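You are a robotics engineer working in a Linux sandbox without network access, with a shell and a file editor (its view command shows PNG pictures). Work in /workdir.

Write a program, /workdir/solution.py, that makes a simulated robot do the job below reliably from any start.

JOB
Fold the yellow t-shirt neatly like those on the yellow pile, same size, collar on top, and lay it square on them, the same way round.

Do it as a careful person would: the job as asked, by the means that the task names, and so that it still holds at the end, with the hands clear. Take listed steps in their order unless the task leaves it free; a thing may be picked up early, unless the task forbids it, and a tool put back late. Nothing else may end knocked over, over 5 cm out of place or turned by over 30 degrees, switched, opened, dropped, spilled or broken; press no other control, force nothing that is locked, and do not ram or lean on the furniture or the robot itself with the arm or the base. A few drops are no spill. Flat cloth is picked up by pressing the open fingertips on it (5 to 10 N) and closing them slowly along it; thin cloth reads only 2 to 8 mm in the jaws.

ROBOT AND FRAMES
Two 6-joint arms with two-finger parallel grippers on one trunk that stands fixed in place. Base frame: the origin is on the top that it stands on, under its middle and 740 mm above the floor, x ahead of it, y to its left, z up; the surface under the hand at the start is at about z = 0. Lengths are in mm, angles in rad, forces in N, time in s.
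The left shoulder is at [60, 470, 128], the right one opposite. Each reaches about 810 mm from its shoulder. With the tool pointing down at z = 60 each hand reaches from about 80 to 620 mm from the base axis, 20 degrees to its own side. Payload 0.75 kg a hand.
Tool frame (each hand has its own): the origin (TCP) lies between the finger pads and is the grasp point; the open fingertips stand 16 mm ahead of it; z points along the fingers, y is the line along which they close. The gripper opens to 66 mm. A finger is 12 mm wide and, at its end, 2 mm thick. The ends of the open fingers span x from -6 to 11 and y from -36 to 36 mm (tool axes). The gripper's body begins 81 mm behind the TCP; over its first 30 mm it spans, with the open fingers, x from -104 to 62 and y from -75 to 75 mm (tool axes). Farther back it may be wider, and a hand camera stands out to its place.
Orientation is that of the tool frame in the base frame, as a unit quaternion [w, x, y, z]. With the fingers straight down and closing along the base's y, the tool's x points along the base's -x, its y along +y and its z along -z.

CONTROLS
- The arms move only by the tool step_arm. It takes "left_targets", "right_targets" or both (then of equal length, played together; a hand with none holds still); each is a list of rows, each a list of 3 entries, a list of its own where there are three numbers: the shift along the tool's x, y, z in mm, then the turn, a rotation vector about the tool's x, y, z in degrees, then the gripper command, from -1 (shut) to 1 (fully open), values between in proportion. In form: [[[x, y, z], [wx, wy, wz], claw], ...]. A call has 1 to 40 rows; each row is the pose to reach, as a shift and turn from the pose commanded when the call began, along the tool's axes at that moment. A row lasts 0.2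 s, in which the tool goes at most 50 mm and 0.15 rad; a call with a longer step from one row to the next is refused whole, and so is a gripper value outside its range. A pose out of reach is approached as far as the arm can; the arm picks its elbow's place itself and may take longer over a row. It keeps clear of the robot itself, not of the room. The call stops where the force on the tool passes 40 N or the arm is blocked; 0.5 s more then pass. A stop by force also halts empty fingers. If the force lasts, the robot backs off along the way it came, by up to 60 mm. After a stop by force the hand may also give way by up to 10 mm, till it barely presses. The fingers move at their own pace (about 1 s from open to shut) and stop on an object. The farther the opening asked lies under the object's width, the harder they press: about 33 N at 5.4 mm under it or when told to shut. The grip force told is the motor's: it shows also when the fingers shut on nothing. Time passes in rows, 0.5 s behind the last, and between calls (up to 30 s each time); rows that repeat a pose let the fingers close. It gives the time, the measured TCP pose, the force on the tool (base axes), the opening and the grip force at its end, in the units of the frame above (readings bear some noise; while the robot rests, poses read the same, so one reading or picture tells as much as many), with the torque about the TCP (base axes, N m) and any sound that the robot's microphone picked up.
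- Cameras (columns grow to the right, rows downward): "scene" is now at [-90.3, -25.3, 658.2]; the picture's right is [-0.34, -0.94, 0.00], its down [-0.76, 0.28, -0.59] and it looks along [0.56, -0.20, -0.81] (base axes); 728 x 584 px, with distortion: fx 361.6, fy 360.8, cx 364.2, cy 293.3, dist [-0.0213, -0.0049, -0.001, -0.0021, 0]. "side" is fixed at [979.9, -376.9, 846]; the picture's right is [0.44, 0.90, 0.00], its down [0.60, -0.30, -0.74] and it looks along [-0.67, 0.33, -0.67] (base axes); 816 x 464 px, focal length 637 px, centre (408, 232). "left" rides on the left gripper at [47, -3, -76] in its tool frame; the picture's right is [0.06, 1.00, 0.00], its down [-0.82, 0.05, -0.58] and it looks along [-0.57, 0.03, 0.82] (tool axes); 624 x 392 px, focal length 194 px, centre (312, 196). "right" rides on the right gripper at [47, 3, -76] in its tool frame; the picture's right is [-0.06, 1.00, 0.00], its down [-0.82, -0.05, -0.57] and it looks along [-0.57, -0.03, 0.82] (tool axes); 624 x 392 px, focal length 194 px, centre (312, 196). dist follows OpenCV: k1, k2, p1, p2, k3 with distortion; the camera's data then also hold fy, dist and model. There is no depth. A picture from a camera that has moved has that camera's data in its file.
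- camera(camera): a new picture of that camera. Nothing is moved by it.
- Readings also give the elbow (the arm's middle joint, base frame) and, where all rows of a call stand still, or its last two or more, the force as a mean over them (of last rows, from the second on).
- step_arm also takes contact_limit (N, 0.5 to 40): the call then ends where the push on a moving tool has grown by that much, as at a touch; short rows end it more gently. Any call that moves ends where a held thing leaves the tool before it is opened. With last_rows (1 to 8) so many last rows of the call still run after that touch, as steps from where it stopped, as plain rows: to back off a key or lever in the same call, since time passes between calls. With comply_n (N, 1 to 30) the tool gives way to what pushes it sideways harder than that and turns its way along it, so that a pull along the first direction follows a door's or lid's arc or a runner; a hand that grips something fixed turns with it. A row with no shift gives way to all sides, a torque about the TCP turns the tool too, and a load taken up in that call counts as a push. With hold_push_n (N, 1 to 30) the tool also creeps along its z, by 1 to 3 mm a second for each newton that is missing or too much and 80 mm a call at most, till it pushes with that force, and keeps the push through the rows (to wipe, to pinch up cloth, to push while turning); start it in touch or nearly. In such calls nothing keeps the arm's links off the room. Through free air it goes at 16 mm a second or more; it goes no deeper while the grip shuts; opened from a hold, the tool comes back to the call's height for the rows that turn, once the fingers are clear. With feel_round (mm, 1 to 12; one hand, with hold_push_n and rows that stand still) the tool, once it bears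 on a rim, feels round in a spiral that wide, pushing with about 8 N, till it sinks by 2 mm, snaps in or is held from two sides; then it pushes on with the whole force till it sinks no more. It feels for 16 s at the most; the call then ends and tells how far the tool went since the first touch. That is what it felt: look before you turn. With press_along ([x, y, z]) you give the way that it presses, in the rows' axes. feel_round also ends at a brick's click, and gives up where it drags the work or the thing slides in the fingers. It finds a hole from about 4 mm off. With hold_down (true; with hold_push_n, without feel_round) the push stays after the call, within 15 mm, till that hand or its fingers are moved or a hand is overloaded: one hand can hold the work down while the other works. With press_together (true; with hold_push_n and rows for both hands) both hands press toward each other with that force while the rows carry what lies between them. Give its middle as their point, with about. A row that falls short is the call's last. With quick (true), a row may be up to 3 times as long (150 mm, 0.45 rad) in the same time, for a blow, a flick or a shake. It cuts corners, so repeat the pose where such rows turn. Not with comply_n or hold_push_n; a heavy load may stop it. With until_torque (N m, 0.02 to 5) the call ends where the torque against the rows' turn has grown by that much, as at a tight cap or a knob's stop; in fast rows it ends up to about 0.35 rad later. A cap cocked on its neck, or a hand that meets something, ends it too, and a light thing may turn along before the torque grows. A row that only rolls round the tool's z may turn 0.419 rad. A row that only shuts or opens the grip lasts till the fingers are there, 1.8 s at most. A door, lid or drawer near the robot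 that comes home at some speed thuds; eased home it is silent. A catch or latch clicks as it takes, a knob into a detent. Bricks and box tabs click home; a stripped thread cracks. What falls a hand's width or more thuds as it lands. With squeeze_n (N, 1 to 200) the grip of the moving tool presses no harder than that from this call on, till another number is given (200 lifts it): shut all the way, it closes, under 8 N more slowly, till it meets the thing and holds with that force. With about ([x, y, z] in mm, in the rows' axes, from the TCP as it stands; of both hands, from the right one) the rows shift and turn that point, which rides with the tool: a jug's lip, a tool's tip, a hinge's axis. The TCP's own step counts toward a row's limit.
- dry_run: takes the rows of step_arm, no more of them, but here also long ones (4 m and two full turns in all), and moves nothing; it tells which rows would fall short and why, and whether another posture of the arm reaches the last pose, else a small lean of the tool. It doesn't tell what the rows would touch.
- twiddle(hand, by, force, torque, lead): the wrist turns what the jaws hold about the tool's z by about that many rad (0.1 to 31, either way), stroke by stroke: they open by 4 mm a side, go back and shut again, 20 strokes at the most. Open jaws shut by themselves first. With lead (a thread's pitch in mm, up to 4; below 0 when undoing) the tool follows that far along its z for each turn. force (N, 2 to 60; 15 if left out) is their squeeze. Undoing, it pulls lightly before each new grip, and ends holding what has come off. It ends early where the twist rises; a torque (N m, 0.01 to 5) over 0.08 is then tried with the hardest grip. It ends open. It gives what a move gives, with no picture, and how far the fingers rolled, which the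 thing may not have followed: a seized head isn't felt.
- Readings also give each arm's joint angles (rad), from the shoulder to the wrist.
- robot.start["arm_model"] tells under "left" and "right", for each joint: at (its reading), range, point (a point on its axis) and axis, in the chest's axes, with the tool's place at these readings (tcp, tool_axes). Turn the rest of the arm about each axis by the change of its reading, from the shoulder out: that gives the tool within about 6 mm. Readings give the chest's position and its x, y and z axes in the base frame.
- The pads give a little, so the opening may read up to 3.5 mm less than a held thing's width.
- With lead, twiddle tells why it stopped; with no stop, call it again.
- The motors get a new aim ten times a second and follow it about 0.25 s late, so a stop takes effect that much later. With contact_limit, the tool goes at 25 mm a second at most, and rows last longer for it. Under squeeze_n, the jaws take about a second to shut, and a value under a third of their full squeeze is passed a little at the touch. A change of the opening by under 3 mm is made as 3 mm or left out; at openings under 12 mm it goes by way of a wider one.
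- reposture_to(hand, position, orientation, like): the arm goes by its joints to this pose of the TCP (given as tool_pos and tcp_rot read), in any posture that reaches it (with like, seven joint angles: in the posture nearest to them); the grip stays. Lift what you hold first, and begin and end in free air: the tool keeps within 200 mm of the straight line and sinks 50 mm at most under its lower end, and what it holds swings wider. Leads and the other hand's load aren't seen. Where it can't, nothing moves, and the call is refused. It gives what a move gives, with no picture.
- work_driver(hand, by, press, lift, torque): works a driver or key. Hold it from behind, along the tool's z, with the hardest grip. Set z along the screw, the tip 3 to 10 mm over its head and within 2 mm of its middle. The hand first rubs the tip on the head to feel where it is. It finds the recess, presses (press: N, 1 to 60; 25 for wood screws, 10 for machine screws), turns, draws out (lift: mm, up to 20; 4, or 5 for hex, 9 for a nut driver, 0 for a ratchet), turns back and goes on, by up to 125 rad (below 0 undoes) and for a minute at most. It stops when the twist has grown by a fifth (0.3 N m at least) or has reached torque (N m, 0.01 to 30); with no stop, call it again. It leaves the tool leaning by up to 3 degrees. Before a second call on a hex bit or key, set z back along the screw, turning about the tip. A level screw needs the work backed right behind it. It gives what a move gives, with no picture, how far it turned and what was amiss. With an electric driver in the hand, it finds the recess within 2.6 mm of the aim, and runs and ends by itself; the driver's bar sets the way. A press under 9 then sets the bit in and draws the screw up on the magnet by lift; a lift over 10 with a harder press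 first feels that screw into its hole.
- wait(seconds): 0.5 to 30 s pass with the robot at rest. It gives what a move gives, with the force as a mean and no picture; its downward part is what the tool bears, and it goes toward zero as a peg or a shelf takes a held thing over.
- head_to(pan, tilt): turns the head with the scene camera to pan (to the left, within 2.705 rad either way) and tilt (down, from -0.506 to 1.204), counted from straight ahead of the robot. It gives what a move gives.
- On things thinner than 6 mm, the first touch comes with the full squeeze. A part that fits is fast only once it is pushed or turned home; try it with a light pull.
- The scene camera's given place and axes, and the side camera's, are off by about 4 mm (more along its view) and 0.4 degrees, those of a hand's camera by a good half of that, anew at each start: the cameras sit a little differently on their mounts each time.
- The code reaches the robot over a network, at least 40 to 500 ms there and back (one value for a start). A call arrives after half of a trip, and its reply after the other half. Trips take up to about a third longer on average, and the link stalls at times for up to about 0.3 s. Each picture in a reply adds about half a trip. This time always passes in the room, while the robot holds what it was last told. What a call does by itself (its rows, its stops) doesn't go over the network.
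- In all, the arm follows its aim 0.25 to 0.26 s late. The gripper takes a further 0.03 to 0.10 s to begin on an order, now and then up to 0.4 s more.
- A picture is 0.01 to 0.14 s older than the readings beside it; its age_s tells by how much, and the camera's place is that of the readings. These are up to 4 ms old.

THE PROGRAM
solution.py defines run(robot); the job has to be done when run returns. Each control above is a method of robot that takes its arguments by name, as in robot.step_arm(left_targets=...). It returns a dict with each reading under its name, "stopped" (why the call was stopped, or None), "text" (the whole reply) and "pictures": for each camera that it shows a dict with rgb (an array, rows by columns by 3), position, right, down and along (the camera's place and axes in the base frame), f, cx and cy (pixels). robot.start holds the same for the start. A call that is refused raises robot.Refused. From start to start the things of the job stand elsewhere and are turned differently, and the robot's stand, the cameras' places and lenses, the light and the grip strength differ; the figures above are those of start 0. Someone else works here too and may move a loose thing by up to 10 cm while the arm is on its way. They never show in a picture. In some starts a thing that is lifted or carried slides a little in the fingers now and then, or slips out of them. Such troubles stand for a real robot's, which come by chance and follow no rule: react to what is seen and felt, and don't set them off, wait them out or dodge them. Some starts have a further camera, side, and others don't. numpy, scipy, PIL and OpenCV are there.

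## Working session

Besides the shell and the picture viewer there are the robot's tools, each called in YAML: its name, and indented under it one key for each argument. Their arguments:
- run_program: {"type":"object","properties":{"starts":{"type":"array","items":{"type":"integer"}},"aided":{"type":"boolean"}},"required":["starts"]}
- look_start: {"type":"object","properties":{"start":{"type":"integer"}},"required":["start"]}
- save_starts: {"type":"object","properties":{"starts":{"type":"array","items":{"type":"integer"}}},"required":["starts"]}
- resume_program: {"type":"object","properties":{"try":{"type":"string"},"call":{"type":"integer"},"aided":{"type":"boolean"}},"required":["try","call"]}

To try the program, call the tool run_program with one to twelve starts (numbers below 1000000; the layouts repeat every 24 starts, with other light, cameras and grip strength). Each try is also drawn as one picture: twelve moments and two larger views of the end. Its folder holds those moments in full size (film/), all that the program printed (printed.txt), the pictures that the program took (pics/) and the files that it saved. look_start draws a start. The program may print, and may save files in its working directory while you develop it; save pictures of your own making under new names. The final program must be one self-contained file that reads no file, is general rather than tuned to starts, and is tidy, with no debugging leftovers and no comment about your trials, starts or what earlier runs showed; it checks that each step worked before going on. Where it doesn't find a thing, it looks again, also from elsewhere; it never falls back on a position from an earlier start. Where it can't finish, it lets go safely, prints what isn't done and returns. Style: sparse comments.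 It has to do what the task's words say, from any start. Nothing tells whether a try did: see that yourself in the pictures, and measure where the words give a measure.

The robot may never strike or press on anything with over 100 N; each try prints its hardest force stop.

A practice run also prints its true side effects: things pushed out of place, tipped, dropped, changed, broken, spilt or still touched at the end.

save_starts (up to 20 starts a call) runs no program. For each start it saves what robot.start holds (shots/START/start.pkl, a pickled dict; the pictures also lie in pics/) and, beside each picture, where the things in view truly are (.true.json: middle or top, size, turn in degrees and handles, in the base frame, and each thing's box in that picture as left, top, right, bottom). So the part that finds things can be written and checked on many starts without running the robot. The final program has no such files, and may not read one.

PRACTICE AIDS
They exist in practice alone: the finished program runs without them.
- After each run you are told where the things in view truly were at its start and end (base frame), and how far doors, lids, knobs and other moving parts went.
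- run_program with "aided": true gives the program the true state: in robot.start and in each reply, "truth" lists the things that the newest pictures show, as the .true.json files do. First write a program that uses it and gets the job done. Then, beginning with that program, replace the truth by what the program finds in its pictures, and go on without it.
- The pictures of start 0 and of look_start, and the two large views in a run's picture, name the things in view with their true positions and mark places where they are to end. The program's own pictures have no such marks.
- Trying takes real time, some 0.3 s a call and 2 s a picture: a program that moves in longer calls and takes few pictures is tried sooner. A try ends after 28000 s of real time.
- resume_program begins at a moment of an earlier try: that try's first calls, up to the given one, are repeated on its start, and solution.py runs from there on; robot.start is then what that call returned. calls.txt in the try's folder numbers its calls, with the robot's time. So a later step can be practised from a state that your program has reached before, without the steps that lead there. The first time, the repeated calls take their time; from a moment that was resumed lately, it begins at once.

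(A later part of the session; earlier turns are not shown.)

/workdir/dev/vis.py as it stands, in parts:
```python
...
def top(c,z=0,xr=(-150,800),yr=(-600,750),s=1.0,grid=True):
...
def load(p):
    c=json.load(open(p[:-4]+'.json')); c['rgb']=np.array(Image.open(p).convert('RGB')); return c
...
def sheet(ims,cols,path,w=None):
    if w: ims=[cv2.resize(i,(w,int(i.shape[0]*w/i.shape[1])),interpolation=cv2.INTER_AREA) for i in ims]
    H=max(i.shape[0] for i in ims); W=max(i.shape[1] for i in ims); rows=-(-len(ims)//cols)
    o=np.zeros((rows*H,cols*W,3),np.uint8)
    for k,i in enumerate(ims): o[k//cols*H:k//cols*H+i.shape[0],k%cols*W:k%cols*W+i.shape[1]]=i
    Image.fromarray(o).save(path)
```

```bash
cd /workdir && ls runs/* runs/002_start3/pics runs/002_start3/film && head -c 2600 runs/002_start3/printed.txt; cut -c1-150 runs/002_start3/calls.txt | head -30
```

```text
runs/002_start3:
calls.txt
film
film.png
pics
printed.txt
solution.py

runs/002_start3/film:
00_0s.png
01_6s.png
02_6s.png
03_11s.png
04_20s.png
05_22s.png
06_22s.png
07_25s.png
08_32s.png
09_32s.png
10_32s.png
11_32s.png

runs/002_start3/pics:
000_left.json
000_left.png
000_right.json
000_right.png
000_scene.json
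000_scene.png
000_side.json
000_side.png
011_right.json
011_right.png
013_side.json
013_side.png
016_right.json
016_right.png
018_right.json
018_right.png
019_scene.json
019_scene.png
020_side.json
020_side.png
022_right.json
022_right.png
023_scene.json
023_scene.png
024_side.json
024_side.png
029_scene.json
029_scene.png
['Refused', 'start']
{'stopped': None, 'text': 'right hand would fall short: row 1 (row 1: joint 5 at its end (1 is at the shoulder); short by 421.0 mm and 0.0 rad; no clear posture reaches the last pose from here)', 'right hand would fall short': 'row 1 (row 1: joint 5 at its end (1 is at the shoulder); short by 421.0 mm and 0.0 rad; no clear posture reaches the last pose from here)', 'truth': [{'name': 'yellow t-shirt', 'centre': [372.0, -66.0, 2.0], 'corners': [[160.0, 125.0, 2.0], [124.0, -206.0, 2.0], [458.0, -329.0, 3.0], [514.0, 173.0, 3.0]], 'top_z': 8.0, 'own_corners': [[160.0, 125.0, 2.0], [124.0, -206.0, 2.0], [458.0, -329.0, 3.0], [514.0, 173.0, 3.0]], 'lies_open': 1.0, 'neck': [574.0, -88.0, 2.0]}, {'name': 'folded yellow t-shirt', 'centre': [213.0, 255.0, 31.0], 'size': [189.0, 229.0, 21.0], 'yaw': -98.0, 'tilt': 0, 'foot_top_z': [21.0, 42.0]}, {'name': 'folded yellow t-shirt', 'centre': [222.0, 239.0, 10.0], 'size': [189.0, 229.0, 21.0], 'yaw': -100.0, 'tilt': 0, 'foot_top_z': [-2.0, 22.0]}, {'name': 'wooden chest', 'centre': [324.0, -455.0, 39.0], 'size': [88.0, 33.0, 78.0], 'yaw': -90.0, 'tilt': 0, 'foot_top_z': [0.0, 78.0]}, {'name': 'wooden foot', 'centre': [239.0, -510.0, 17.0], 'size': [21.0, 42.0, 34.0], 'yaw': -90.0, 'tilt': 0, 'foot_top_z': [0.0, 34.0]}, {'name': 'wooden pelvis', 'centre': [325.0, -560.0, 27.0], 'size': [54.0, 32.0, 54.0], 'yaw': -90.0, 'tilt': 0, 'foot_top_z': [0.0, 55.0]}], 'pictures': {}}
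go t 2.3 cmd [ 190. -150.   60.] pos [192.6, -146.4, 69.2] rot [0.003, 0.002, 1.0, 0.003] F [1.5, 2.8, 5.4] open 39.9 0.1 None [] wall 2.6
t: 2.3
left_tool_pos: [345.0, 80.8, 230.9]
left_tcp_rot: [-0.003, 0.0, 1.0, 0.006]
left_contact_force: [3.5, -4.3, 2.5]
left_torque: [0.08, 0.0, -0.02]
left_opening: 66.1
left_gripper_force: 0.0
left_joint angles: [0.939, 0.485, 0.0, 0.867, 0.0, 1.803, 0.939]
left_elbow: [173.9, 315.0, 365.9]
right_tool_pos: [192.6, -146.4, 69.2]
right_tcp_rot: [0.003, 0.002, 1.0, 0.003]
right_contact_force: [1.5, 2.8, 5.4]
right_torque: [-0.21, 0.14, -0.01]
right_opening: 39.9
right_gripper_force: 0.1
right_joint angles: [1.183, 0.099, 0.0, 2.0, -0.003, 1.033, 1.189]
right_elbow: [94.2, -387.0, 421.0]
right joints allow a turn about the tool's z of: [1.745, -4.189]
chest position: [0.1, -0.1, 128.1]
chest axes: [[1.0, 0.0, 0.0], [0.0, 1.0, 0.0], [0.0, 0.0, 1.0]]
head pan, tilt: [-0.161, 1.047]
go t 3.4 cmd [ 190. -150.   30.] pos [190.9, -145.7, 36.2] rot [0.004, 0.003, 1.0, 0.004] F [2.1, 1.7, 5.5] open 39.9 0.0 None [] wall 3.7
go t 4.5 cmd [ 190. -150.   24.] pos [190.5, -146.4, 29.6] rot [0.004, 0.002,1 0.1 s dry_run
2 2.3 s step_arm
3 3.4 s step_arm
4 4.5 s step_arm
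5 5.6 s step_arm
6 6.7 s step_arm
7 7.8 s step_arm
8 9.4 s step_arm
9 10.5 s step_arm
10 10.7 s camera
11 11.0 s camera
12 19.6 s step_arm
13 19.8 s camera
14 21.6 s step_arm
15 21.8 s camera
16 22.1 s camera
17 22.4 s camera
18 24.4 s step_arm
19 24.6 s camera
20 24.9 s camera
21 25.2 s camera
22 27.7 s step_arm
23 29.8 s step_arm
24 31.7 s step_arm
25 31.9 s camera
```

View /workdir/runs/002_start3/film.png

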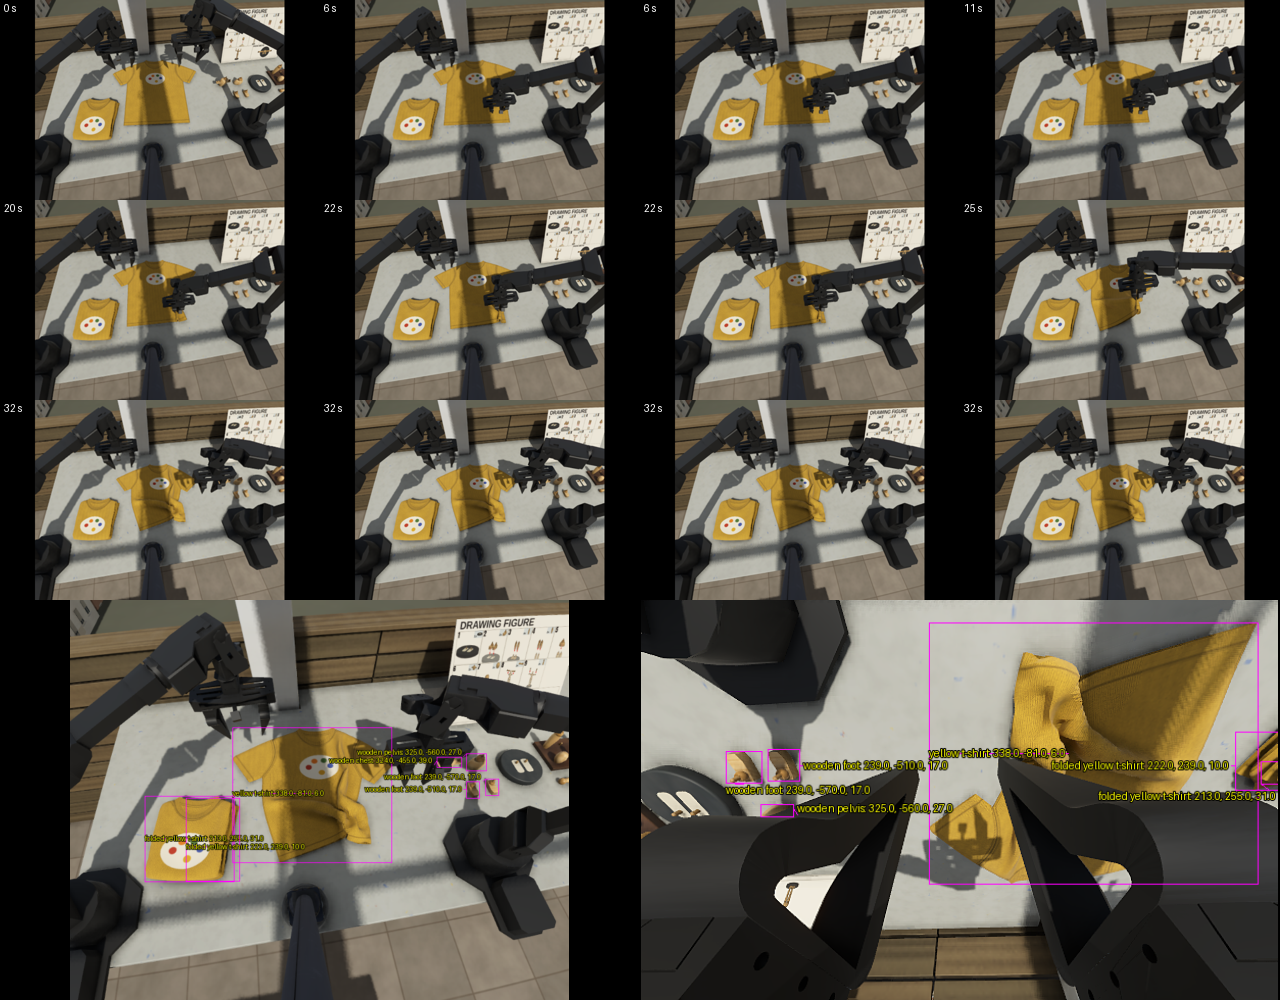

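```bash
cd /workdir/dev && python3 -c "
from vis import *
d='../runs/002_start3/pics/'
ims=[load(d+n+'.png')['rgb'] for n in ['011_right','016_right','018_right','022_right','020_side','024_side']]
sheet(ims,2,'../tmp/a.png',w=700)
sheet([top(load(d+'029_scene.png'),2,xr=(50,650),yr=(-400,250))],1,'../tmp/b.png')
"
```

```text
(no output)
```

View /workdir/tmp/a.png

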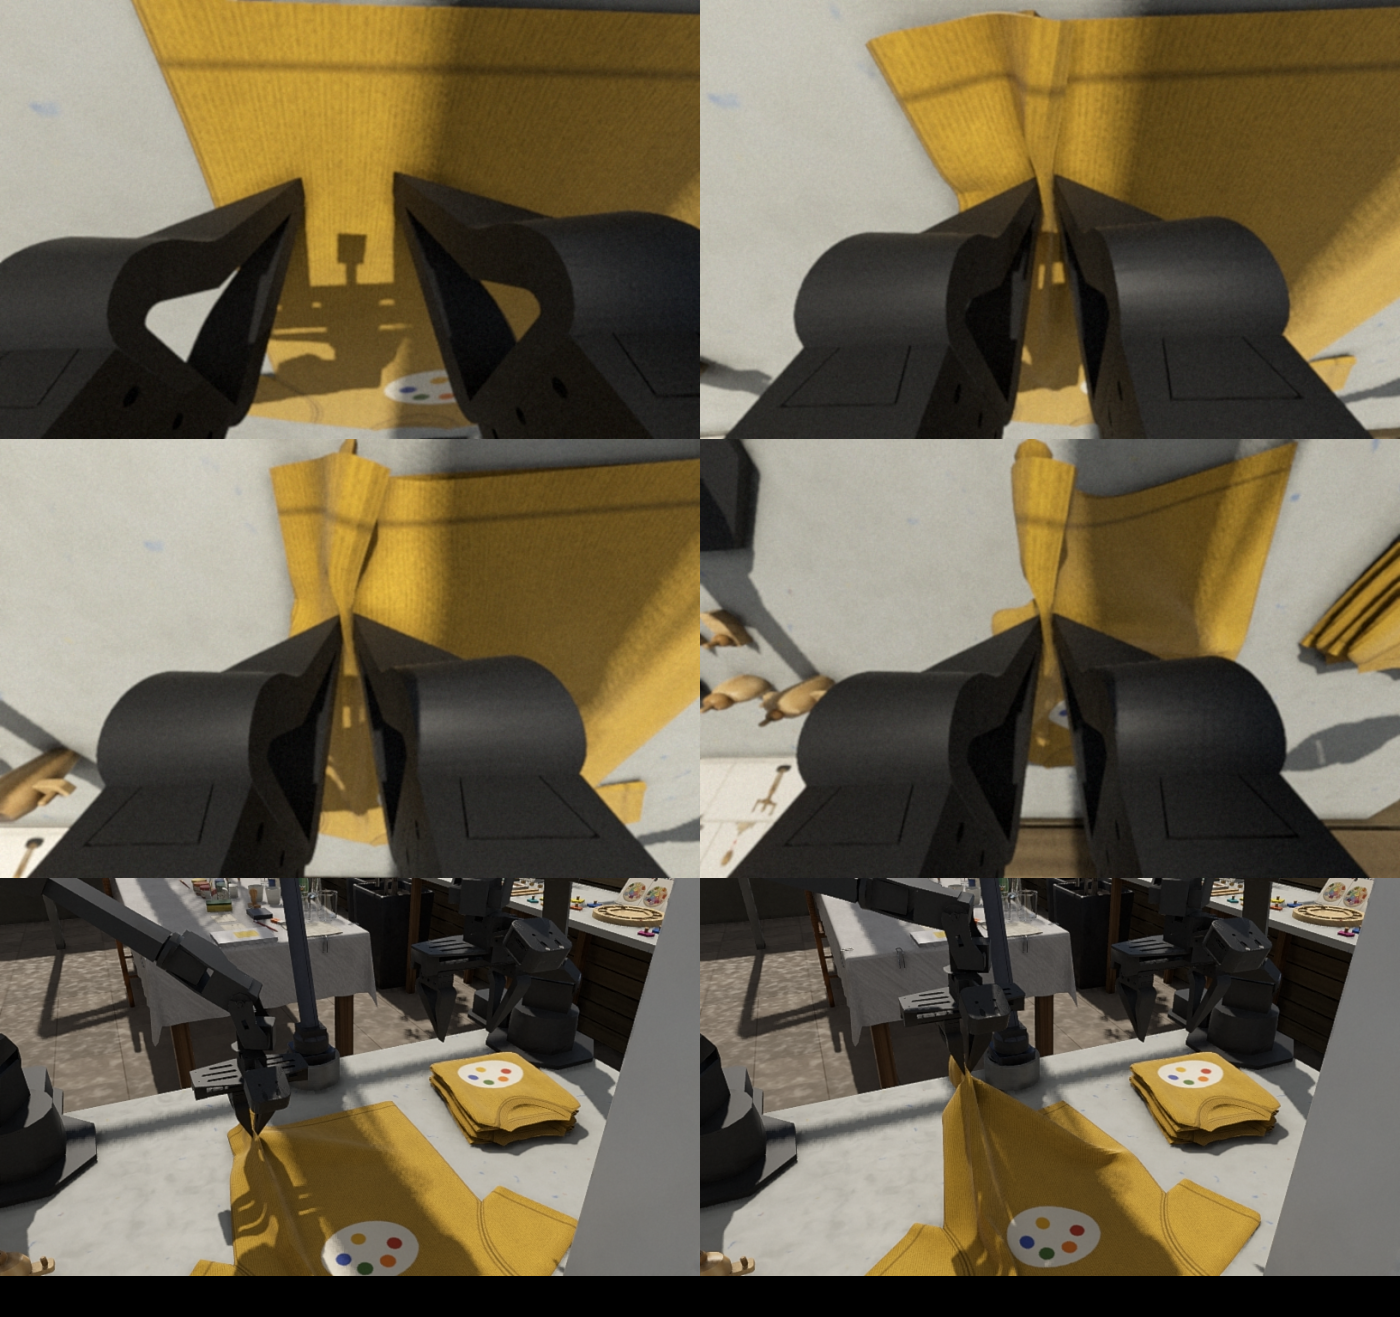

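View /workdir/tmp/b.png

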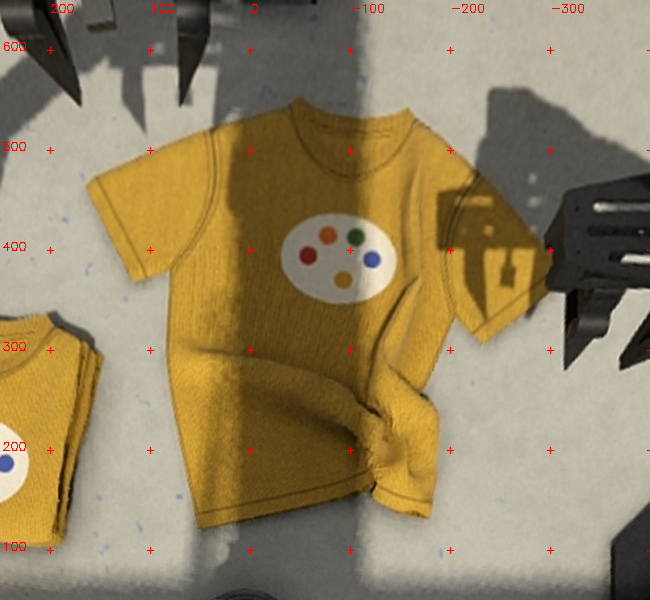

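```bash
cd /workdir
cat > dev/lib0.py <<'EOF'
import numpy as np, time
from scipy.spatial.transform import Rotation as Rot
DOWN=np.diag([-1.,1,-1]); TIP=np.array([0,0,16.]); SIDES=('left','right')
SH={'left':np.array([60,470,128.]),'right':np.array([60,-470,128.])}
T0=time.time()
def ori(yaw=0,pitch=0,roll=0):
    # yaw about z; pitch>0: tips point ahead; roll>0: tips point to the left
    return Rot.from_euler('ZXY',[yaw,roll,-pitch],degrees=True).as_matrix()@DOWN
def P(xy,z): return np.array([xy[0],xy[1],z],float)
class Arms:
    def __init__(s,robot):
        s.robot=robot; s.r=robot.start
        if 'left_tool_pos' not in s.r: s.r=robot.wait(seconds=0.5)
        s.cmd={h:s.read(h)+(min(66,s.r[h+'_opening']) if s.r[h+'_gripper_force']<1.5 else 0,) for h in SIDES}
    def read(s,h):
        R=Rot.from_quat(s.r[h+'_tcp_rot'],scalar_first=True).as_matrix()
        return np.array(s.r[h+'_tool_pos'])+R@TIP,R
    def tip(s,h): return s.read(h)[0]
    def force(s,h): return np.array(s.r[h+'_contact_force'])
    def show(s,tag,hs):
        for h in hs:
            e=Rot.from_matrix(s.read(h)[1]@s.cmd[h][1].T).as_rotvec(degrees=True)
            print(f"{tag:7s}{h[0]} t{s.r['t']:.1f} w{time.time()-T0:.0f} cmd",s.cmd[h][0].round(0),'tip',s.tip(h).round(1),'e',e.round(1),'F',s.force(h),'op',s.r[h+'_opening'],s.r[h+'_gripper_force'],s.r['stopped'] or '')
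    def move(s,ways,speed=150,tag='move',rows_min=1,**kw):
        cur={h:s.cmd[h] for h in ways}; seq={h:[] for h in ways}
        for i in range(len(next(iter(ways.values())))):
            nxt={h:tuple(c if v is None else v for v,c in zip(ways[h][i],cur[h])) for h in ways}
            w={h:Rot.from_matrix(cur[h][1].T@nxt[h][1]).as_rotvec() for h in ways}
            n=max(rows_min,*[int(np.ceil(max(np.linalg.norm(nxt[h][0]-cur[h][0])/(speed*.2),np.linalg.norm(w[h])/.14))) for h in ways])
            for h in ways:
                for k in range(1,n+1):
                    a=k/n; seq[h].append((cur[h][0]*(1-a)+nxt[h][0]*a,cur[h][1]@Rot.from_rotvec(w[h]*a).as_matrix(),cur[h][2]*(1-a)+nxt[h][2]*a))
            cur=nxt
        N=len(next(iter(seq.values())))
        for i in range(0,N,40):
            args={}
            for h in ways:
                p0,R0,_=s.cmd[h]
                args[h+'_targets']=[[(R0.T@(p-R@TIP-p0+R0@TIP)).tolist(),Rot.from_matrix(R0.T@R).as_rotvec(degrees=True).tolist(),float(np.clip(g/33-1,-1,1))] for p,R,g in seq[h][i:i+40]]
            s.r=s.robot.step_arm(**args,**kw)
            for h in ways: s.cmd[h]=seq[h][i:i+40][-1]
            s.show(tag,ways)
            extra=[l for l in s.r['text'].split('\n') if not l.startswith(('t:','left_','right_','chest','head','truth')) and 'allow a turn' not in l]
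            if extra: print('   ',extra)
            if s.r['stopped']:
                for h in ways: s.cmd[h]=s.read(h)+(s.cmd[h][2],)
                return False
        return True
    def pinch(s,goals,opening=36,push=9,top=4):
        s.move({h:[(P(p,70),R,opening),(P(p,top+14),R,opening)] for h,(p,R) in goals.items()},200,'appr')
        s.move({h:[(s.cmd[h][0]+(P(p,top+8)-s.tip(h))*[1,1,1],None,None)] for h,(p,R) in goals.items()},100,'trim')
        base={h:s.force(h)[2] for h in goals}
        todo={h:top+8 for h in goals}
        for k in range(8):
            s.move({h:[(s.cmd[h][0]-[0,0,d],None,None)] for h,d in todo.items()},40,'press')
            todo={h:float(np.clip((push+1-(s.force(h)[2]-base[h]))/1.5,2,6)) for h in goals if s.force(h)[2]-base[h]<push-2}
            if not todo: break
        s.move({h:[(s.cmd[h][0]+[0,0,.5],None,0)] for h in goals},tag='shut',rows_min=8)
    def pics(s,*cams):
        for c in cams:
            try: r=s.robot.camera(camera=c)
            except s.robot.Refused: pass
        return r
    def park(s):
        s.move({h:[(P(s.cmd[h][0],max(120,s.cmd[h][0][2])),None,None),(P((290,300*k),290),ori(),36)] for h,k in zip(SIDES,(1,-1))},230,'park')
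def shirt(r):
    t=[t for t in r['truth'] if t['name']=='yellow t-shirt'][0]; print(t)
    c=np.array(t['own_corners'])[:,:2]; return t,c
EOF
cat > dev/e2.py <<'EOF'
def side_fold(A,o,u,k,half=97,H=165):
    v=np.array([-u[1],u[0]])*k; yaw=np.degrees(np.arctan2(u[1],u[0]))
    far,near=SIDES if k>0 else SIDES[::-1]
    g={far:(o+u*395+v*half,ori(yaw,25)),near:(o+u*30+v*half,ori(yaw,0))}
    A.pinch(g); A.pics(far,near)
    st={far:u*5,near:-u*5}
    A.move({h:[(P(p+st[h]*.5-v*10,35),None,None),(P(p+st[h]-v*115,H+8),None,None)] for h,(p,R) in g.items()},110,'lift')
    A.pics('scene','side')
    A.move({h:[(P(p+st[h]-v*5,60),None,None)] for h,(p,R) in g.items()},90,'lay')
    A.pics('scene','side')
    A.move({h:[(P(p+st[h]+v*50,6),None,None)] for h,(p,R) in g.items()},90,'lay')
    A.pics('scene','side')
    A.move({h:[(P(p+st[h]+v*65,6),None,30),(P(p+st[h]+v*95,10),None,30),(P(p+st[h]+v*100,60),None,30)] for h,(p,R) in g.items()},90,'free',rows_min=3)
    A.park(); return A.pics('side','scene')
def run(robot):
    A=Arms(robot); robot.head_to(pan=0.0,tilt=1.0)
    t,c=shirt(robot.start); o=(c[0]+c[1])/2; u=np.array(t['neck'][:2])-o; u/=np.linalg.norm(u)
    r=side_fold(A,o,u,-1); shirt(r)
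EOF
cat dev/lib0.py dev/e2.py > solution.py
```

```text
(no output)
```

run_program:
  starts: [3,1]
  aided: true

```text
start 3: the program ran to its end; ended at 28 s after 27 calls; force stops 0; side effects: none; picture: runs/003_start3/film.png
truly, at the start (base frame, mm): yellow t-shirt middle [372.0, -66.0, 2.0], its own corners (two of the hem, then the upper outer ends) [[160.0, 125.0, 2.0], [124.0, -206.0, 2.0], [458.0, -329.0, 3.0], [514.0, 173.0, 3.0]], the middle of its top edge [574.0, -88.0, 2.0], 100% lying open; folded yellow t-shirt middle [213.0, 255.0, 31.0], turned -98.0 degrees; folded yellow t-shirt middle [222.0, 239.0, 10.0], turned -100.0 degrees; wooden chest middle [324.0, -455.0, 39.0], turned -90.0 degrees; wooden foot middle [239.0, -510.0, 17.0], turned -90.0 degrees; wooden pelvis middle [325.0, -560.0, 27.0], turned -90.0 degrees
truly, at the end (base frame, mm): yellow t-shirt middle [372.0, -66.0, 2.0], its own corners (two of the hem, then the upper outer ends) [[160.0, 125.0, 2.0], [124.0, -206.0, 2.0], [458.0, -329.0, 3.0], [514.0, 173.0, 3.0]], the middle of its top edge [574.0, -88.0, 2.0], 100% lying open; wooden chest middle [324.0, -455.0, 39.0], turned -90.0 degrees; folded yellow t-shirt middle [213.0, 255.0, 31.0], turned -98.0 degrees; folded yellow t-shirt middle [222.0, 239.0, 10.0], turned -100.0 degrees; wooden foot middle [239.0, -510.0, 17.0], turned -90.0 degrees; wooden pelvis middle [325.0, -560.0, 27.0], turned -90.0 degrees
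md [ 118. -195. -129.] tip [195.9 -92.5  21.7] e [ 1.6 -0.1  1.6] F [  6.7 -29.7   1.7] op 35.7 0.0 
shut   r t15.3 w16 cmd [ 577. -178. -134.] tip [ 484.  -180.7   26.9] e [0.7 5.6 1.3] F [-6.4 -6.7  0.1] op 0.0 25.9 
shut   l t15.3 w16 cmd [ 118. -195. -129.] tip [195.7 -91.1  16.2] e [2.  0.  1.6] F [ 0.   0.7 -5.4] op 0.0 24.7 
lift   r t19.4 w22 cmd [542. -66. 173.] tip [ 465.6 -115.5  276.9] e [0.5 5.8 1. ] F [-6.  -7.4 -4. ] op 0.0 25.5 
lift   l t19.4 w22 cmd [169. -25. 173.] tip [242.   31.4 270.1] e [1.7 0.5 1.6] F [ 0.   1.6 -7.7] op 0.0 24.6 
    ['right hand out of reach, approached as far as the arm can: row 14 (row 14: the arm is stretched; short by 9.0 mm and 0.0 rad)']
lay    r t21.9 w27 cmd [ 530. -176.   60.] tip [ 453.6 -172.8  202. ] e [-0.7  6.9  1.5] F [14.5 14.   6.5] op 0.0 26.6 
lay    l t21.9 w27 cmd [ 157. -135.   60.] tip [236.9 -13.  226.6] e [0.7 0.1 1.5] F [  3.8 -10.7   2.5] op 0.0 25.1 
    ['left hand out of reach, approached as far as the arm can: row 5 (row 5: the arm is stretched; short by 17.0 mm and 0.0 rad)']
lay    r t23.6 w31 cmd [ 524. -230.    6.] tip [ 451.1 -194.4  181.9] e [-0.4  6.7  1.2] F [12.6 12.7  3.4] op 0.0 25.7 
lay    l t23.6 w31 cmd [ 151. -189.    6.] tip [235.5 -19.3 225.2] e [-0.4 -0.2  1.5] F [-3.3  8.  -2.7] op 0.0 24.3 
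    ['left hand out of reach, approached as far as the arm can: row 2 (row 2: the arm is stretched; short by 16.0 mm and 0.0 rad)']
free   r t25.6 w36 cmd [ 518. -280.   60.] tip [ 450.2 -199.4  182.4] e [-0.3  6.7  1.2] F [12.5 12.6  4.2] op 9.9 0.0 
free   l t25.6 w36 cmd [ 145. -239.   60.] tip [234.7 -21.3 223.6] e [-0.5 -0.3  1.3] F [-2.2  7.1 -1.3] op 9.9 0.0 
    ['left hand out of reach, approached as far as the arm can: row 1 (row 1: the arm is stretched; short by 4.0 mm and 0.0 rad)']
park   l t27.0 w38 cmd [290. 300. 290.] tip [235.5 -23.7 207. ] e [ 1.3  0.3 -4.9] F [  5.1 -13.5   2.7] op 30.0 0.0 
park   r t27.0 w38 cmd [ 290. -300.  290.] tip [ 451.8 -199.4  213. ] e [ -1.5 -18.4  -4.7] F [-4.5 -3.7 -7.9] op 30.0 0.1 
    ['left hand out of reach, approached as far as the arm can: row 1 (row 1: the arm is stretched; short by 31.0 mm and 0.0 rad)']
{'name': 'yellow t-shirt', 'centre': [372.0, -66.0, 2.0], 'corners': [[160.0, 125.0, 2.0], [124.0, -206.0, 2.0], [458.0, -329.0, 3.0], [514.0, 173.0, 3.0]], 'top_z': 8.0, 'own_corners': [[160.0, 125.0, 2.0], [124.0, -206.0, 2.0], [458.0, -329.0, 3.0], [514.0, 173.0, 3.0]], 'lies_open': 1.0, 'neck': [574.0, -88.0, 2.0]}

start 1: the program ran to its end; ended at 26 s after 27 calls; force stops 0; side effects: none; picture: runs/003_start1/film.png
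truly, at the start (base frame, mm): yellow t-shirt middle [373.0, -88.0, 2.0], its own corners (two of the hem, then the upper outer ends) [[146.0, 84.0, 2.0], [137.0, -248.0, 2.0], [481.0, -343.0, 3.0], [494.0, 161.0, 3.0]], the middle of its top edge [576.0, -93.0, 2.0], 100% lying open; folded yellow t-shirt middle [249.0, 242.0, 31.0], turned -76.0 degrees; folded yellow t-shirt middle [263.0, 243.0, 10.0], turned -79.0 degrees; wooden chest middle [324.0, -455.0, 39.0], turned -90.0 degrees; wooden foot middle [239.0, -510.0, 17.0], turned -90.0 degrees
truly, at the end (base frame, mm): yellow t-shirt middle [373.0, -88.0, 2.0], its own corners (two of the hem, then the upper outer ends) [[146.0, 84.0, 2.0], [137.0, -248.0, 2.0], [481.0, -343.0, 3.0], [494.0, 161.0, 3.0]], the middle of its top edge [576.0, -93.0, 2.0], 100% lying open; wooden chest middle [324.0, -455.0, 39.0], turned -90.0 degrees; folded yellow t-shirt middle [249.0, 242.0, 31.0], turned -76.0 degrees; folded yellow t-shirt middle [263.0, 243.0, 10.0], turned -79.0 degrees; wooden foot middle [239.0, -510.0, 17.0], turned -90.0 degrees; wooden pelvis middle [325.0, -560.0, 27.0], turned -90.0 degrees; wooden foot middle [239.0, -570.0, 17.0], turned -90.0 degrees
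0 
press  r t12.0 w13 cmd [ 610. -195. -161.] tip [ 459.6 -182.2   66.8] e [0.7 8.2 0.4] F [1.6 0.3 6.3] op 36.0 0.0 
press  l t12.0 w13 cmd [ 110. -284. -139.] tip [226.  -78.2  34.5] e [2.  0.2 0.3] F [  9.8 -37.1   1.2] op 36.0 0.1 
shut   r t14.4 w15 cmd [ 610. -195. -161.] tip [ 458.7 -182.3   63.9] e [0.2 8.3 0.4] F [1.1 1.2 3.3] op 0.0 22.2 
shut   l t14.4 w15 cmd [ 110. -284. -138.] tip [226.5 -78.9  38. ] e [1.8 0.1 0.3] F [  9.7 -31.1   1.9] op 0.0 22.3 
lift   r t18.4 w20 cmd [542. -74. 173.] tip [ 424.1 -128.9  319.4] e [0.4 8.4 0.2] F [-3.8 -4.3 -2.3] op 0.0 22.1 
lift   l t18.4 w20 cmd [167. -65. 173.] tip [282.9  81.8 281.9] e [1.6 0.7 0.4] F [-1.  -0.4 -8.6] op 0.0 22.2 
    ['right hand out of reach, approached as far as the arm can: row 14 (row 14: the arm is stretched; short by 22.0 mm and 0.0 rad)']
lay    r t21.4 w26 cmd [ 539. -184.   60.] tip [ 407.1 -237.5  196.3] e [-0.6  9.5  0.2] F [10.4  9.5  4.2] op 0.0 21.9 
lay    l t21.4 w26 cmd [ 164. -175.   60.] tip [281.1 -22.  187.5] e [-0.3 -0.3  0.2] F [-7.  18.5 -6.9] op 0.0 21.9 
lay    r t22.7 w30 cmd [ 538. -239.    6.] tip [ 403.8 -248.8  185.9] e [-0.5  9.5  0.1] F [10.4  8.6  3.1] op 0.0 22.2 
lay    l t22.7 w30 cmd [ 163. -230.    6.] tip [280.8 -27.  181.1] e [-0.3 -0.3  0.2] F [-4.4 12.8 -2.9] op 0.0 22.0 
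    ['left hand out of reach, approached as far as the arm can: row 1 (row 1: the arm is stretched; short by 8.0 mm and 0.0 rad)']
free   r t24.6 w34 cmd [ 536. -289.   60.] tip [ 404.  -254.2  186.1] e [-0.3  9.5  0.2] F [11.2  8.   4.1] op 10.0 0.1 
free   l t24.6 w34 cmd [ 162. -280.   60.] tip [279.6 -27.8 181.5] e [-0.2 -0.3  0.1] F [-2.9  7.   0.5] op 10.0 0.0 
    ['left hand out of reach, approached as far as the arm can: row 1 (row 1: the arm is stretched; short by 5.0 mm and 0.0 rad)']
park   l t25.9 w35 cmd [290. 300. 290.] tip [280.  -28.  173.4] e [ 0.6 -0.1 -0.9] F [ 0.3 -0.7 -2. ] op 30.0 0.0 
park   r t25.9 w35 cmd [ 290. -300.  290.] tip [ 406.1 -255.2  215.7] e [ -0.8 -15.4  -1. ] F [-2.6 -0.5 -7.4] op 30.0 0.0 
    ['left hand out of reach, approached as far as the arm can: row 1 (row 1: the arm is stretched; short by 28.0 mm and 0.0 rad)']
{'name': 'yellow t-shirt', 'centre': [373.0, -88.0, 2.0], 'corners': [[146.0, 84.0, 2.0], [137.0, -248.0, 2.0], [481.0, -343.0, 3.0], [494.0, 161.0, 3.0]], 'top_z': 8.0, 'own_corners': [[146.0, 84.0, 2.0], [137.0, -248.0, 2.0], [481.0, -343.0, 3.0], [494.0, 161.0, 3.0]], 'lies_open': 1.0, 'neck': [576.0, -93.0, 2.0]}
```

```bash
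cd /workdir; ls runs; cat runs/003*/printed.txt | cut -c1-220
```

```text
002_start3
003_start1
003_start3
{'name': 'yellow t-shirt', 'centre': [373.0, -88.0, 2.0], 'corners': [[146.0, 84.0, 2.0], [137.0, -248.0, 2.0], [481.0, -343.0, 3.0], [494.0, 161.0, 3.0]], 'top_z': 8.0, 'own_corners': [[146.0, 84.0, 2.0], [137.0, -248.0
appr   r t3.1 w3 cmd [ 534. -189.   18.] tip [ 457.6 -182.8  137.4] e [0.3 8.7 0.6] F [-1.2 -0.6  3.7] op 46.0 0.0 
appr   l t3.1 w3 cmd [ 169. -180.   18.] tip [228.1 -75.2 114.6] e [-0.  -0.2  0.3] F [-4.9 16.1 -2.6] op 46.0 0.1 
    ['left hand out of reach, approached as far as the arm can: row 6 (row 6: the arm is stretched; short by 6.0 mm and 0.0 rad)']
trim   r t4.5 w4 cmd [ 610. -195. -107.] tip [ 466.1 -182.9  119.5] e [0.7 8.2 0.5] F [0.5 1.7 5.3] op 36.0 0.0 
trim   l t4.5 w4 cmd [ 110. -284.  -85.] tip [227.  -76.7 113.6] e [-0.1 -0.3  0.3] F [-1.2  3.7  3.9] op 36.0 0.0 
    ['left hand out of reach, approached as far as the arm can: row 1 (row 1: the arm is stretched; short by 16.0 mm and 0.0 rad)']
press  r t5.5 w4 cmd [ 610. -195. -119.] tip [ 465.8 -183.4  107.4] e [0.7 8.2 0.4] F [1.9 0.3 6.6] op 36.0 0.1 
press  l t5.5 w4 cmd [ 110. -284.  -97.] tip [226.3 -77.8  81.6] e [1.7 0.3 0.3] F [  8.1 -25.3   2.6] op 36.0 0.1 
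press  r t6.4 w7 cmd [ 610. -195. -125.] tip [ 465.4 -184.1  101.5] e [0.7 8.2 0.4] F [2.4 1.  4.8] op 36.0 0.2 
press  l t6.4 w7 cmd [ 110. -284. -103.] tip [226.6 -78.8  74.9] e [1.7 0.2 0.3] F [  8.9 -27.8   3. ] op 36.0 0.1 
press  r t7.3 w8 cmd [ 610. -195. -131.] tip [ 464.  -183.2   96.6] e [0.7 8.2 0.4] F [2.1 0.7 5.8] op 36.0 0.1 
press  l t7.3 w8 cmd [ 110. -284. -109.] tip [226.8 -79.6  68.1] e [1.7 0.3 0.3] F [  8.8 -29.2   1.8] op 36.0 0.1 
press  r t8.2 w9 cmd [ 610. -195. -137.] tip [ 463.6 -182.9   91.1] e [0.7 8.2 0.4] F [1.2 0.6 5.8] op 36.0 0.0 
press  l t8.2 w9 cmd [ 110. -284. -115.] tip [226.7 -79.4  57.5] e [2.  0.4 0.3] F [ 11.  -34.3   2.1] op 36.0 0.1 
press  r t9.0 w9 cmd [ 610. -195. -143.] tip [ 462.4 -183.2   85.7] e [0.7 8.2 0.3] F [0.8 0.5 5.9] op 36.0 0.0 
press  l t9.0 w9 cmd [ 110. -284. -121.] tip [226.9 -79.6  51.8] e [2.  0.3 0.3] F [ 11.1 -34.4   2.2] op 36.0 0.0 
press  r t10.1 w10 cmd [ 610. -195. -149.] tip [ 461.9 -183.    79.9] e [0.7 8.2 0.4] F [2.1 1.5 4.9] op 36.0 0.1 
press  l t10.1 w10 cmd [ 110. -284. -127.] tip [226.  -78.1  45.3] e [2.  0.3 0.3] F [ 10.4 -36.1   1.8] op 36.0 0.0 
press  r t10.9 w11 cmd [ 610. -195. -155.] tip [ 461.1 -183.    72.3] e [0.7 8.2 0.4] F [2.8 0.6 4.8] op 36.0 0.1 
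press  l t10.9 w11 cmd [ 110. -284. -133.] tip [226.2 -78.8  41.5] e [1.8 0.2 0.3] F [ 10.7 -33.4   1.5] op 36.0 0.0 
press  r t12.0 w13 cmd [ 610. -195. -161.] tip [ 459.6 -182.2   66.8] e [0.7 8.2 0.4] F [1.6 0.3 6.3] op 36.0 0.0 
press  l t12.0 w13 cmd [ 110. -284. -139.] tip [226.  -78.2  34.5] e [2.  0.2 0.3] F [  9.8 -37.1   1.2] op 36.0 0.1 
shut   r t14.4 w15 cmd [ 610. -195. -161.] tip [ 458.7 -182.3   63.9] e [0.2 8.3 0.4] F [1.1 1.2 3.3] op 0.0 22.2 
shut   l t14.4 w15 cmd [ 110. -284. -138.] tip [226.5 -78.9  38. ] e [1.8 0.1 0.3] F [  9.7 -31.1   1.9] op 0.0 22.3 
lift   r t18.4 w20 cmd [542. -74. 173.] tip [ 424.1 -128.9  319.4] e [0.4 8.4 0.2] F [-3.8 -4.3 -2.3] op 0.0 22.1 
lift   l t18.4 w20 cmd [167. -65. 173.] tip [282.9  81.8 281.9] e [1.6 0.7 0.4] F [-1.  -0.4 -8.6] op 0.0 22.2 
    ['right hand out of reach, approached as far as the arm can: row 14 (row 14: the arm is stretched; short by 22.0 mm and 0.0 rad)']
lay    r t21.4 w26 cmd [ 539. -184.   60.] tip [ 407.1 -237.5  196.3] e [-0.6  9.5  0.2] F [10.4  9.5  4.2] op 0.0 21.9 
lay    l t21.4 w26 cmd [ 164. -175.   60.] tip [281.1 -22.  187.5] e [-0.3 -0.3  0.2] F [-7.  18.5 -6.9] op 0.0 21.9 
lay    r t22.7 w30 cmd [ 538. -239.    6.] tip [ 403.8 -248.8  185.9] e [-0.5  9.5  0.1] F [10.4  8.6  3.1] op 0.0 22.2 
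lay    l t22.7 w30 cmd [ 163. -230.    6.] tip [280.8 -27.  181.1] e [-0.3 -0.3  0.2] F [-4.4 12.8 -2.9] op 0.0 22.0 
    ['left hand out of reach, approached as far as the arm can: row 1 (row 1: the arm is stretched; short by 8.0 mm and 0.0 rad)']
free   r t24.6 w34 cmd [ 536. -289.   60.] tip [ 404.  -254.2  186.1] e [-0.3  9.5  0.2] F [11.2  8.   4.1] op 10.0 0.1 
free   l t24.6 w34 cmd [ 162. -280.   60.] tip [279.6 -27.8 181.5] e [-0.2 -0.3  0.1] F [-2.9  7.   0.5] op 10.0 0.0 
    ['left hand out of reach, approached as far as the arm can: row 1 (row 1: the arm is stretched; short by 5.0 mm and 0.0 rad)']
park   l t25.9 w35 cmd [290. 300. 290.] tip [280.  -28.  173.4] e [ 0.6 -0.1 -0.9] F [ 0.3 -0.7 -2. ] op 30.0 0.0 
park   r t25.9 w35 cmd [ 290. -300.  290.] tip [ 406.1 -255.2  215.7] e [ -0.8 -15.4  -1. ] F [-2.6 -0.5 -7.4] op 30.0 0.0 
    ['left hand out of reach, approached as far as the arm can: row 1 (row 1: the arm is stretched; short by 28.0 mm and 0.0 rad)']
{'name': 'yellow t-shirt', 'centre': [373.0, -88.0, 2.0], 'corners': [[146.0, 84.0, 2.0], [137.0, -248.0, 2.0], [481.0, -343.0, 3.0], [494.0, 161.0, 3.0]], 'top_z': 8.0, 'own_corners': [[146.0, 84.0, 2.0], [137.0, -248.0
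{'name': 'yellow t-shirt', 'centre': [372.0, -66.0, 2.0], 'corners': [[160.0, 125.0, 2.0], [124.0, -206.0, 2.0], [458.0, -329.0, 3.0], [514.0, 173.0, 3.0]], 'top_z': 8.0, 'own_corners': [[160.0, 125.0, 2.0], [124.0, -206
appr   r t3.4 w3 cmd [ 524. -180.   18.] tip [ 470.6 -182.1  114.1] e [0.3 5.9 1.7] F [-6.7 -5.5  0.7] op 42.2 0.0 
appr   l t3.4 w3 cmd [ 161. -140.   18.] tip [204.7 -85.4 105.3] e [ 0.1 -0.2  1.6] F [-1.5 10.8 -0.9] op 42.6 0.1 
    ['left hand out of reach, approached as far as the arm can: row 7 (row 7: the arm is stretched; short by 5.0 mm and 0.0 rad)']
trim   r t4.5 w4 cmd [ 577. -178.  -84.] tip [ 488.3 -179.2   80.4] e [0.6 5.1 1.5] F [1.3 1.9 3.7] op 36.1 0.0 
trim   l t4.5 w4 cmd [ 118. -195.  -75.] tip [197.1 -92.4  88.6] e [ 0.2 -0.2  1.6] F [-1.   6.8  1.5] op 35.7 0.0 
    ['left hand out of reach, approached as far as the arm can: row 2 (row 2: the arm is stretched; short by 19.0 mm and 0.0 rad)']
press  r t5.6 w5 cmd [ 577. -178.  -96.] tip [ 488.2 -179.3   69.1] e [0.7 5.1 1.4] F [1.6 2.3 5.5] op 36.1 0.0 
press  l t5.6 w5 cmd [ 118. -195.  -87.] tip [196.8 -91.7  54.8] e [2.2 0.1 1.6] F [  7.  -27.2  -0.2] op 35.7 0.0 
press  r t6.5 w7 cmd [ 577. -178. -102.] tip [ 488.1 -179.9   62.6] e [0.6 5.1 1.3] F [1.8 2.  5.8] op 36.1 0.0 
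press  l t6.5 w7 cmd [ 118. -195.  -93.] tip [196.2 -91.7  50.4] e [2.2 0.1 1.6] F [  7.9 -31.2   1.6] op 35.7 0.1 
press  r t7.4 w8 cmd [ 577. -178. -107.] tip [ 487.3 -180.5   57.6] e [0.6 5.1 1.3] F [1.8 1.6 5.2] op 36.1 0.1 
press  l t7.4 w8 cmd [ 118. -195.  -99.] tip [196.  -92.5  46.1] e [2.1 0.1 1.6] F [  8.1 -30.9   1. ] op 35.7 0.0 
press  r t8.3 w9 cmd [ 577. -178. -112.] tip [ 487.5 -180.1   51.7] e [0.6 5.1 1.3] F [2.2 1.8 5.8] op 36.1 0.1 
press  l t8.3 w9 cmd [ 118. -195. -105.] tip [196.2 -92.6  39.5] e [2.1 0.1 1.6] F [  8.3 -32.6   1.5] op 35.7 0.0 
press  r t9.3 w10 cmd [ 577. -178. -118.] tip [ 487.2 -180.4   46.1] e [0.6 5.1 1.1] F [3.1 1.6 5.3] op 36.1 0.0 
press  l t9.3 w10 cmd [ 118. -195. -111.] tip [195.8 -92.4  34.3] e [2.1 0.1 1.6] F [  8.4 -32.7   0.8] op 35.7 0.1 
press  r t10.2 w11 cmd [ 577. -178. -123.] tip [ 486.7 -180.7   41.6] e [0.6 5.1 1.1] F [3.  2.  5.4] op 36.1 0.1 
press  l t10.2 w11 cmd [ 118. -195. -117.] tip [195.7 -91.7  28.8] e [2.2 0.1 1.6] F [  8.9 -35.1   0. ] op 35.7 0.2 
press  r t11.1 w12 cmd [ 577. -178. -129.] tip [ 486.4 -181.    35.5] e [0.7 5.1 1.2] F [2.8 1.5 4.8] op 36.1 0.1 
press  l t11.1 w12 cmd [ 118. -195. -123.] tip [195.7 -90.9  22.4] e [2.2 0.1 1.6] F [  8.2 -34.4   0.5] op 35.7 0.1 
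press  r t12.0 w13 cmd [ 577. -178. -135.] tip [ 485.4 -181.5   29.5] e [0.6 5.1 1.2] F [2.7 2.4 4.7] op 36.1 0.1 
press  l t12.0 w13 cmd [ 118. -195. -129.] tip [195.9 -92.5  21.7] e [ 1.6 -0.1  1.6] F [  6.7 -29.7   1.7] op 35.7 0.0 
shut   r t15.3 w16 cmd [ 577. -178. -134.] tip [ 484.  -180.7   26.9] e [0.7 5.6 1.3] F [-6.4 -6.7  0.1] op 0.0 25.9 
shut   l t15.3 w16 cmd [ 118. -195. -129.] tip [195.7 -91.1  16.2] e [2.  0.  1.6] F [ 0.   0.7 -5.4] op 0.0 24.7 
lift   r t19.4 w22 cmd [542. -66. 173.] tip [ 465.6 -115.5  276.9] e [0.5 5.8 1. ] F [-6.  -7.4 -4. ] op 0.0 25.5 
lift   l t19.4 w22 cmd [169. -25. 173.] tip [242.   31.4 270.1] e [1.7 0.5 1.6] F [ 0.   1.6 -7.7] op 0.0 24.6 
    ['right hand out of reach, approached as far as the arm can: row 14 (row 14: the arm is stretched; short by 9.0 mm and 0.0 rad)']
lay    r t21.9 w27 cmd [ 530. -176.   60.] tip [ 453.6 -172.8  202. ] e [-0.7  6.9  1.5] F [14.5 14.   6.5] op 0.0 26.6 
lay    l t21.9 w27 cmd [ 157. -135.   60.] tip [236.9 -13.  226.6] e [0.7 0.1 1.5] F [  3.8 -10.7   2.5] op 0.0 25.1 
    ['left hand out of reach, approached as far as the arm can: row 5 (row 5: the arm is stretched; short by 17.0 mm and 0.0 rad)']
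lay    r t23.6 w31 cmd [ 524. -230.    6.] tip [ 451.1 -194.4  181.9] e [-0.4  6.7  1.2] F [12.6 12.7  3.4] op 0.0 25.7 
lay    l t23.6 w31 cmd [ 151. -189.    6.] tip [235.5 -19.3 225.2] e [-0.4 -0.2  1.5] F [-3.3  8.  -2.7] op 0.0 24.3 
    ['left hand out of reach, approached as far as the arm can: row 2 (row 2: the arm is stretched; short by 16.0 mm and 0.0 rad)']
free   r t25.6 w36 cmd [ 518. -280.   60.] tip [ 450.2 -199.4  182.4] e [-0.3  6.7  1.2] F [12.5 12.6  4.2] op 9.9 0.0 
free   l t25.6 w36 cmd [ 145. -239.   60.] tip [234.7 -21.3 223.6] e [-0.5 -0.3  1.3] F [-2.2  7.1 -1.3] op 9.9 0.0 
    ['left hand out of reach, approached as far as the arm can: row 1 (row 1: the arm is stretched; short by 4.0 mm and 0.0 rad)']
park   l t27.0 w38 cmd [290. 300. 290.] tip [235.5 -23.7 207. ] e [ 1.3  0.3 -4.9] F [  5.1 -13.5   2.7] op 30.0 0.0 
park   r t27.0 w38 cmd [ 290. -300.  290.] tip [ 451.8 -199.4  213. ] e [ -1.5 -18.4  -4.7] F [-4.5 -3.7 -7.9] op 30.0 0.1 
    ['left hand out of reach, approached as far as the arm can: row 1 (row 1: the arm is stretched; short by 31.0 mm and 0.0 rad)']
{'name': 'yellow t-shirt', 'centre': [372.0, -66.0, 2.0], 'corners': [[160.0, 125.0, 2.0], [124.0, -206.0, 2.0], [458.0, -329.0, 3.0], [514.0, 173.0, 3.0]], 'top_z': 8.0, 'own_corners': [[160.0, 125.0, 2.0], [124.0, -206
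```

```bash
cd /workdir
python3 - <<'EOF'
s=open('dev/lib0.py').read()
s=s.replace("class Arms:","""def lean(h,p,R,limit=590):
    for k in range(60):
        w=p-R[:,2]*216-SH[h]; d=np.linalg.norm(w)
        if d<=limit: break
        ax=np.cross(R[:,2],w); R=Rot.from_rotvec(ax/np.linalg.norm(ax)*min(.02,(d-limit+.1)/200)).as_matrix()@R
    return R
LOG=open('log.txt','w')
def log(*a): print(*a,file=LOG,flush=True)
class Arms:""")
s=s.replace('            print(f"{tag:7s}','            log(f"{tag:7s}').replace("if extra: print('   ',extra)","if extra: log('   ',extra)")
s=s.replace("        N=len(next","        seq={h:[(p,lean(h,p,R),g) for p,R,g in seq[h]] for h in ways}\n        N=len(next")
s=s.replace("            if s.r['stopped']:\n","            if s.r['stopped'] or any('out of reach' in k for k in s.r):\n                print('STOP',tag,extra)\n")
s=s.replace("; print(t)\n","; log({k:t[k] for k in t if k not in ('name','box')})\n")
open('dev/lib0.py','w').write(s)
EOF
cat > dev/e2.py <<'EOF'
def side_fold(A,o,u,k,half=97,H=165,drag=50):
    v=np.array([-u[1],u[0]])*k; yaw=np.degrees(np.arctan2(u[1],u[0]))
    far,near=SIDES if k>0 else SIDES[::-1]
    g={far:(o+u*375+v*half,ori(yaw,32)),near:(o+u*40+v*half,ori(yaw,0))}
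    A.pinch(g); A.pics(far,near)
    st={far:u*5,near:-u*5}
    A.move({h:[(P(p+st[h]*.5-v*10,35),R,None),(P(p+st[h]-v*90,H+8),R,None)] for h,(p,R) in g.items()},110,'lift')
    A.pics('scene','side')
    A.move({h:[(P(p+st[h]+v*(drag-55),60),R,None)] for h,(p,R) in g.items()},90,'lay')
    A.pics('scene','side')
    A.move({h:[(P(p+st[h]+v*drag,4),R,None)] for h,(p,R) in g.items()},90,'lay')
    A.pics('scene','side')
    A.move({h:[(P(p+st[h]+v*(drag+12),4),R,24)] for h,(p,R) in g.items()},90,'open',rows_min=5)
    A.move({h:[(P(p+st[h]+v*(drag+35),25),R,24),(P(p+st[h]+v*(drag+35),70),R,24)] for h,(p,R) in g.items()},90,'free')
    A.park(); return A.pics('side','scene')
def run(robot):
    A=Arms(robot); robot.head_to(pan=0.0,tilt=1.0)
    t,c=shirt(robot.start); o=(c[0]+c[1])/2; u=np.array(t['neck'][:2])-o; u/=np.linalg.norm(u)
    r=side_fold(A,o,u,1,drag=40); shirt(r)
EOF
cat dev/lib0.py dev/e2.py > solution.py
```

```text
(no output)
```

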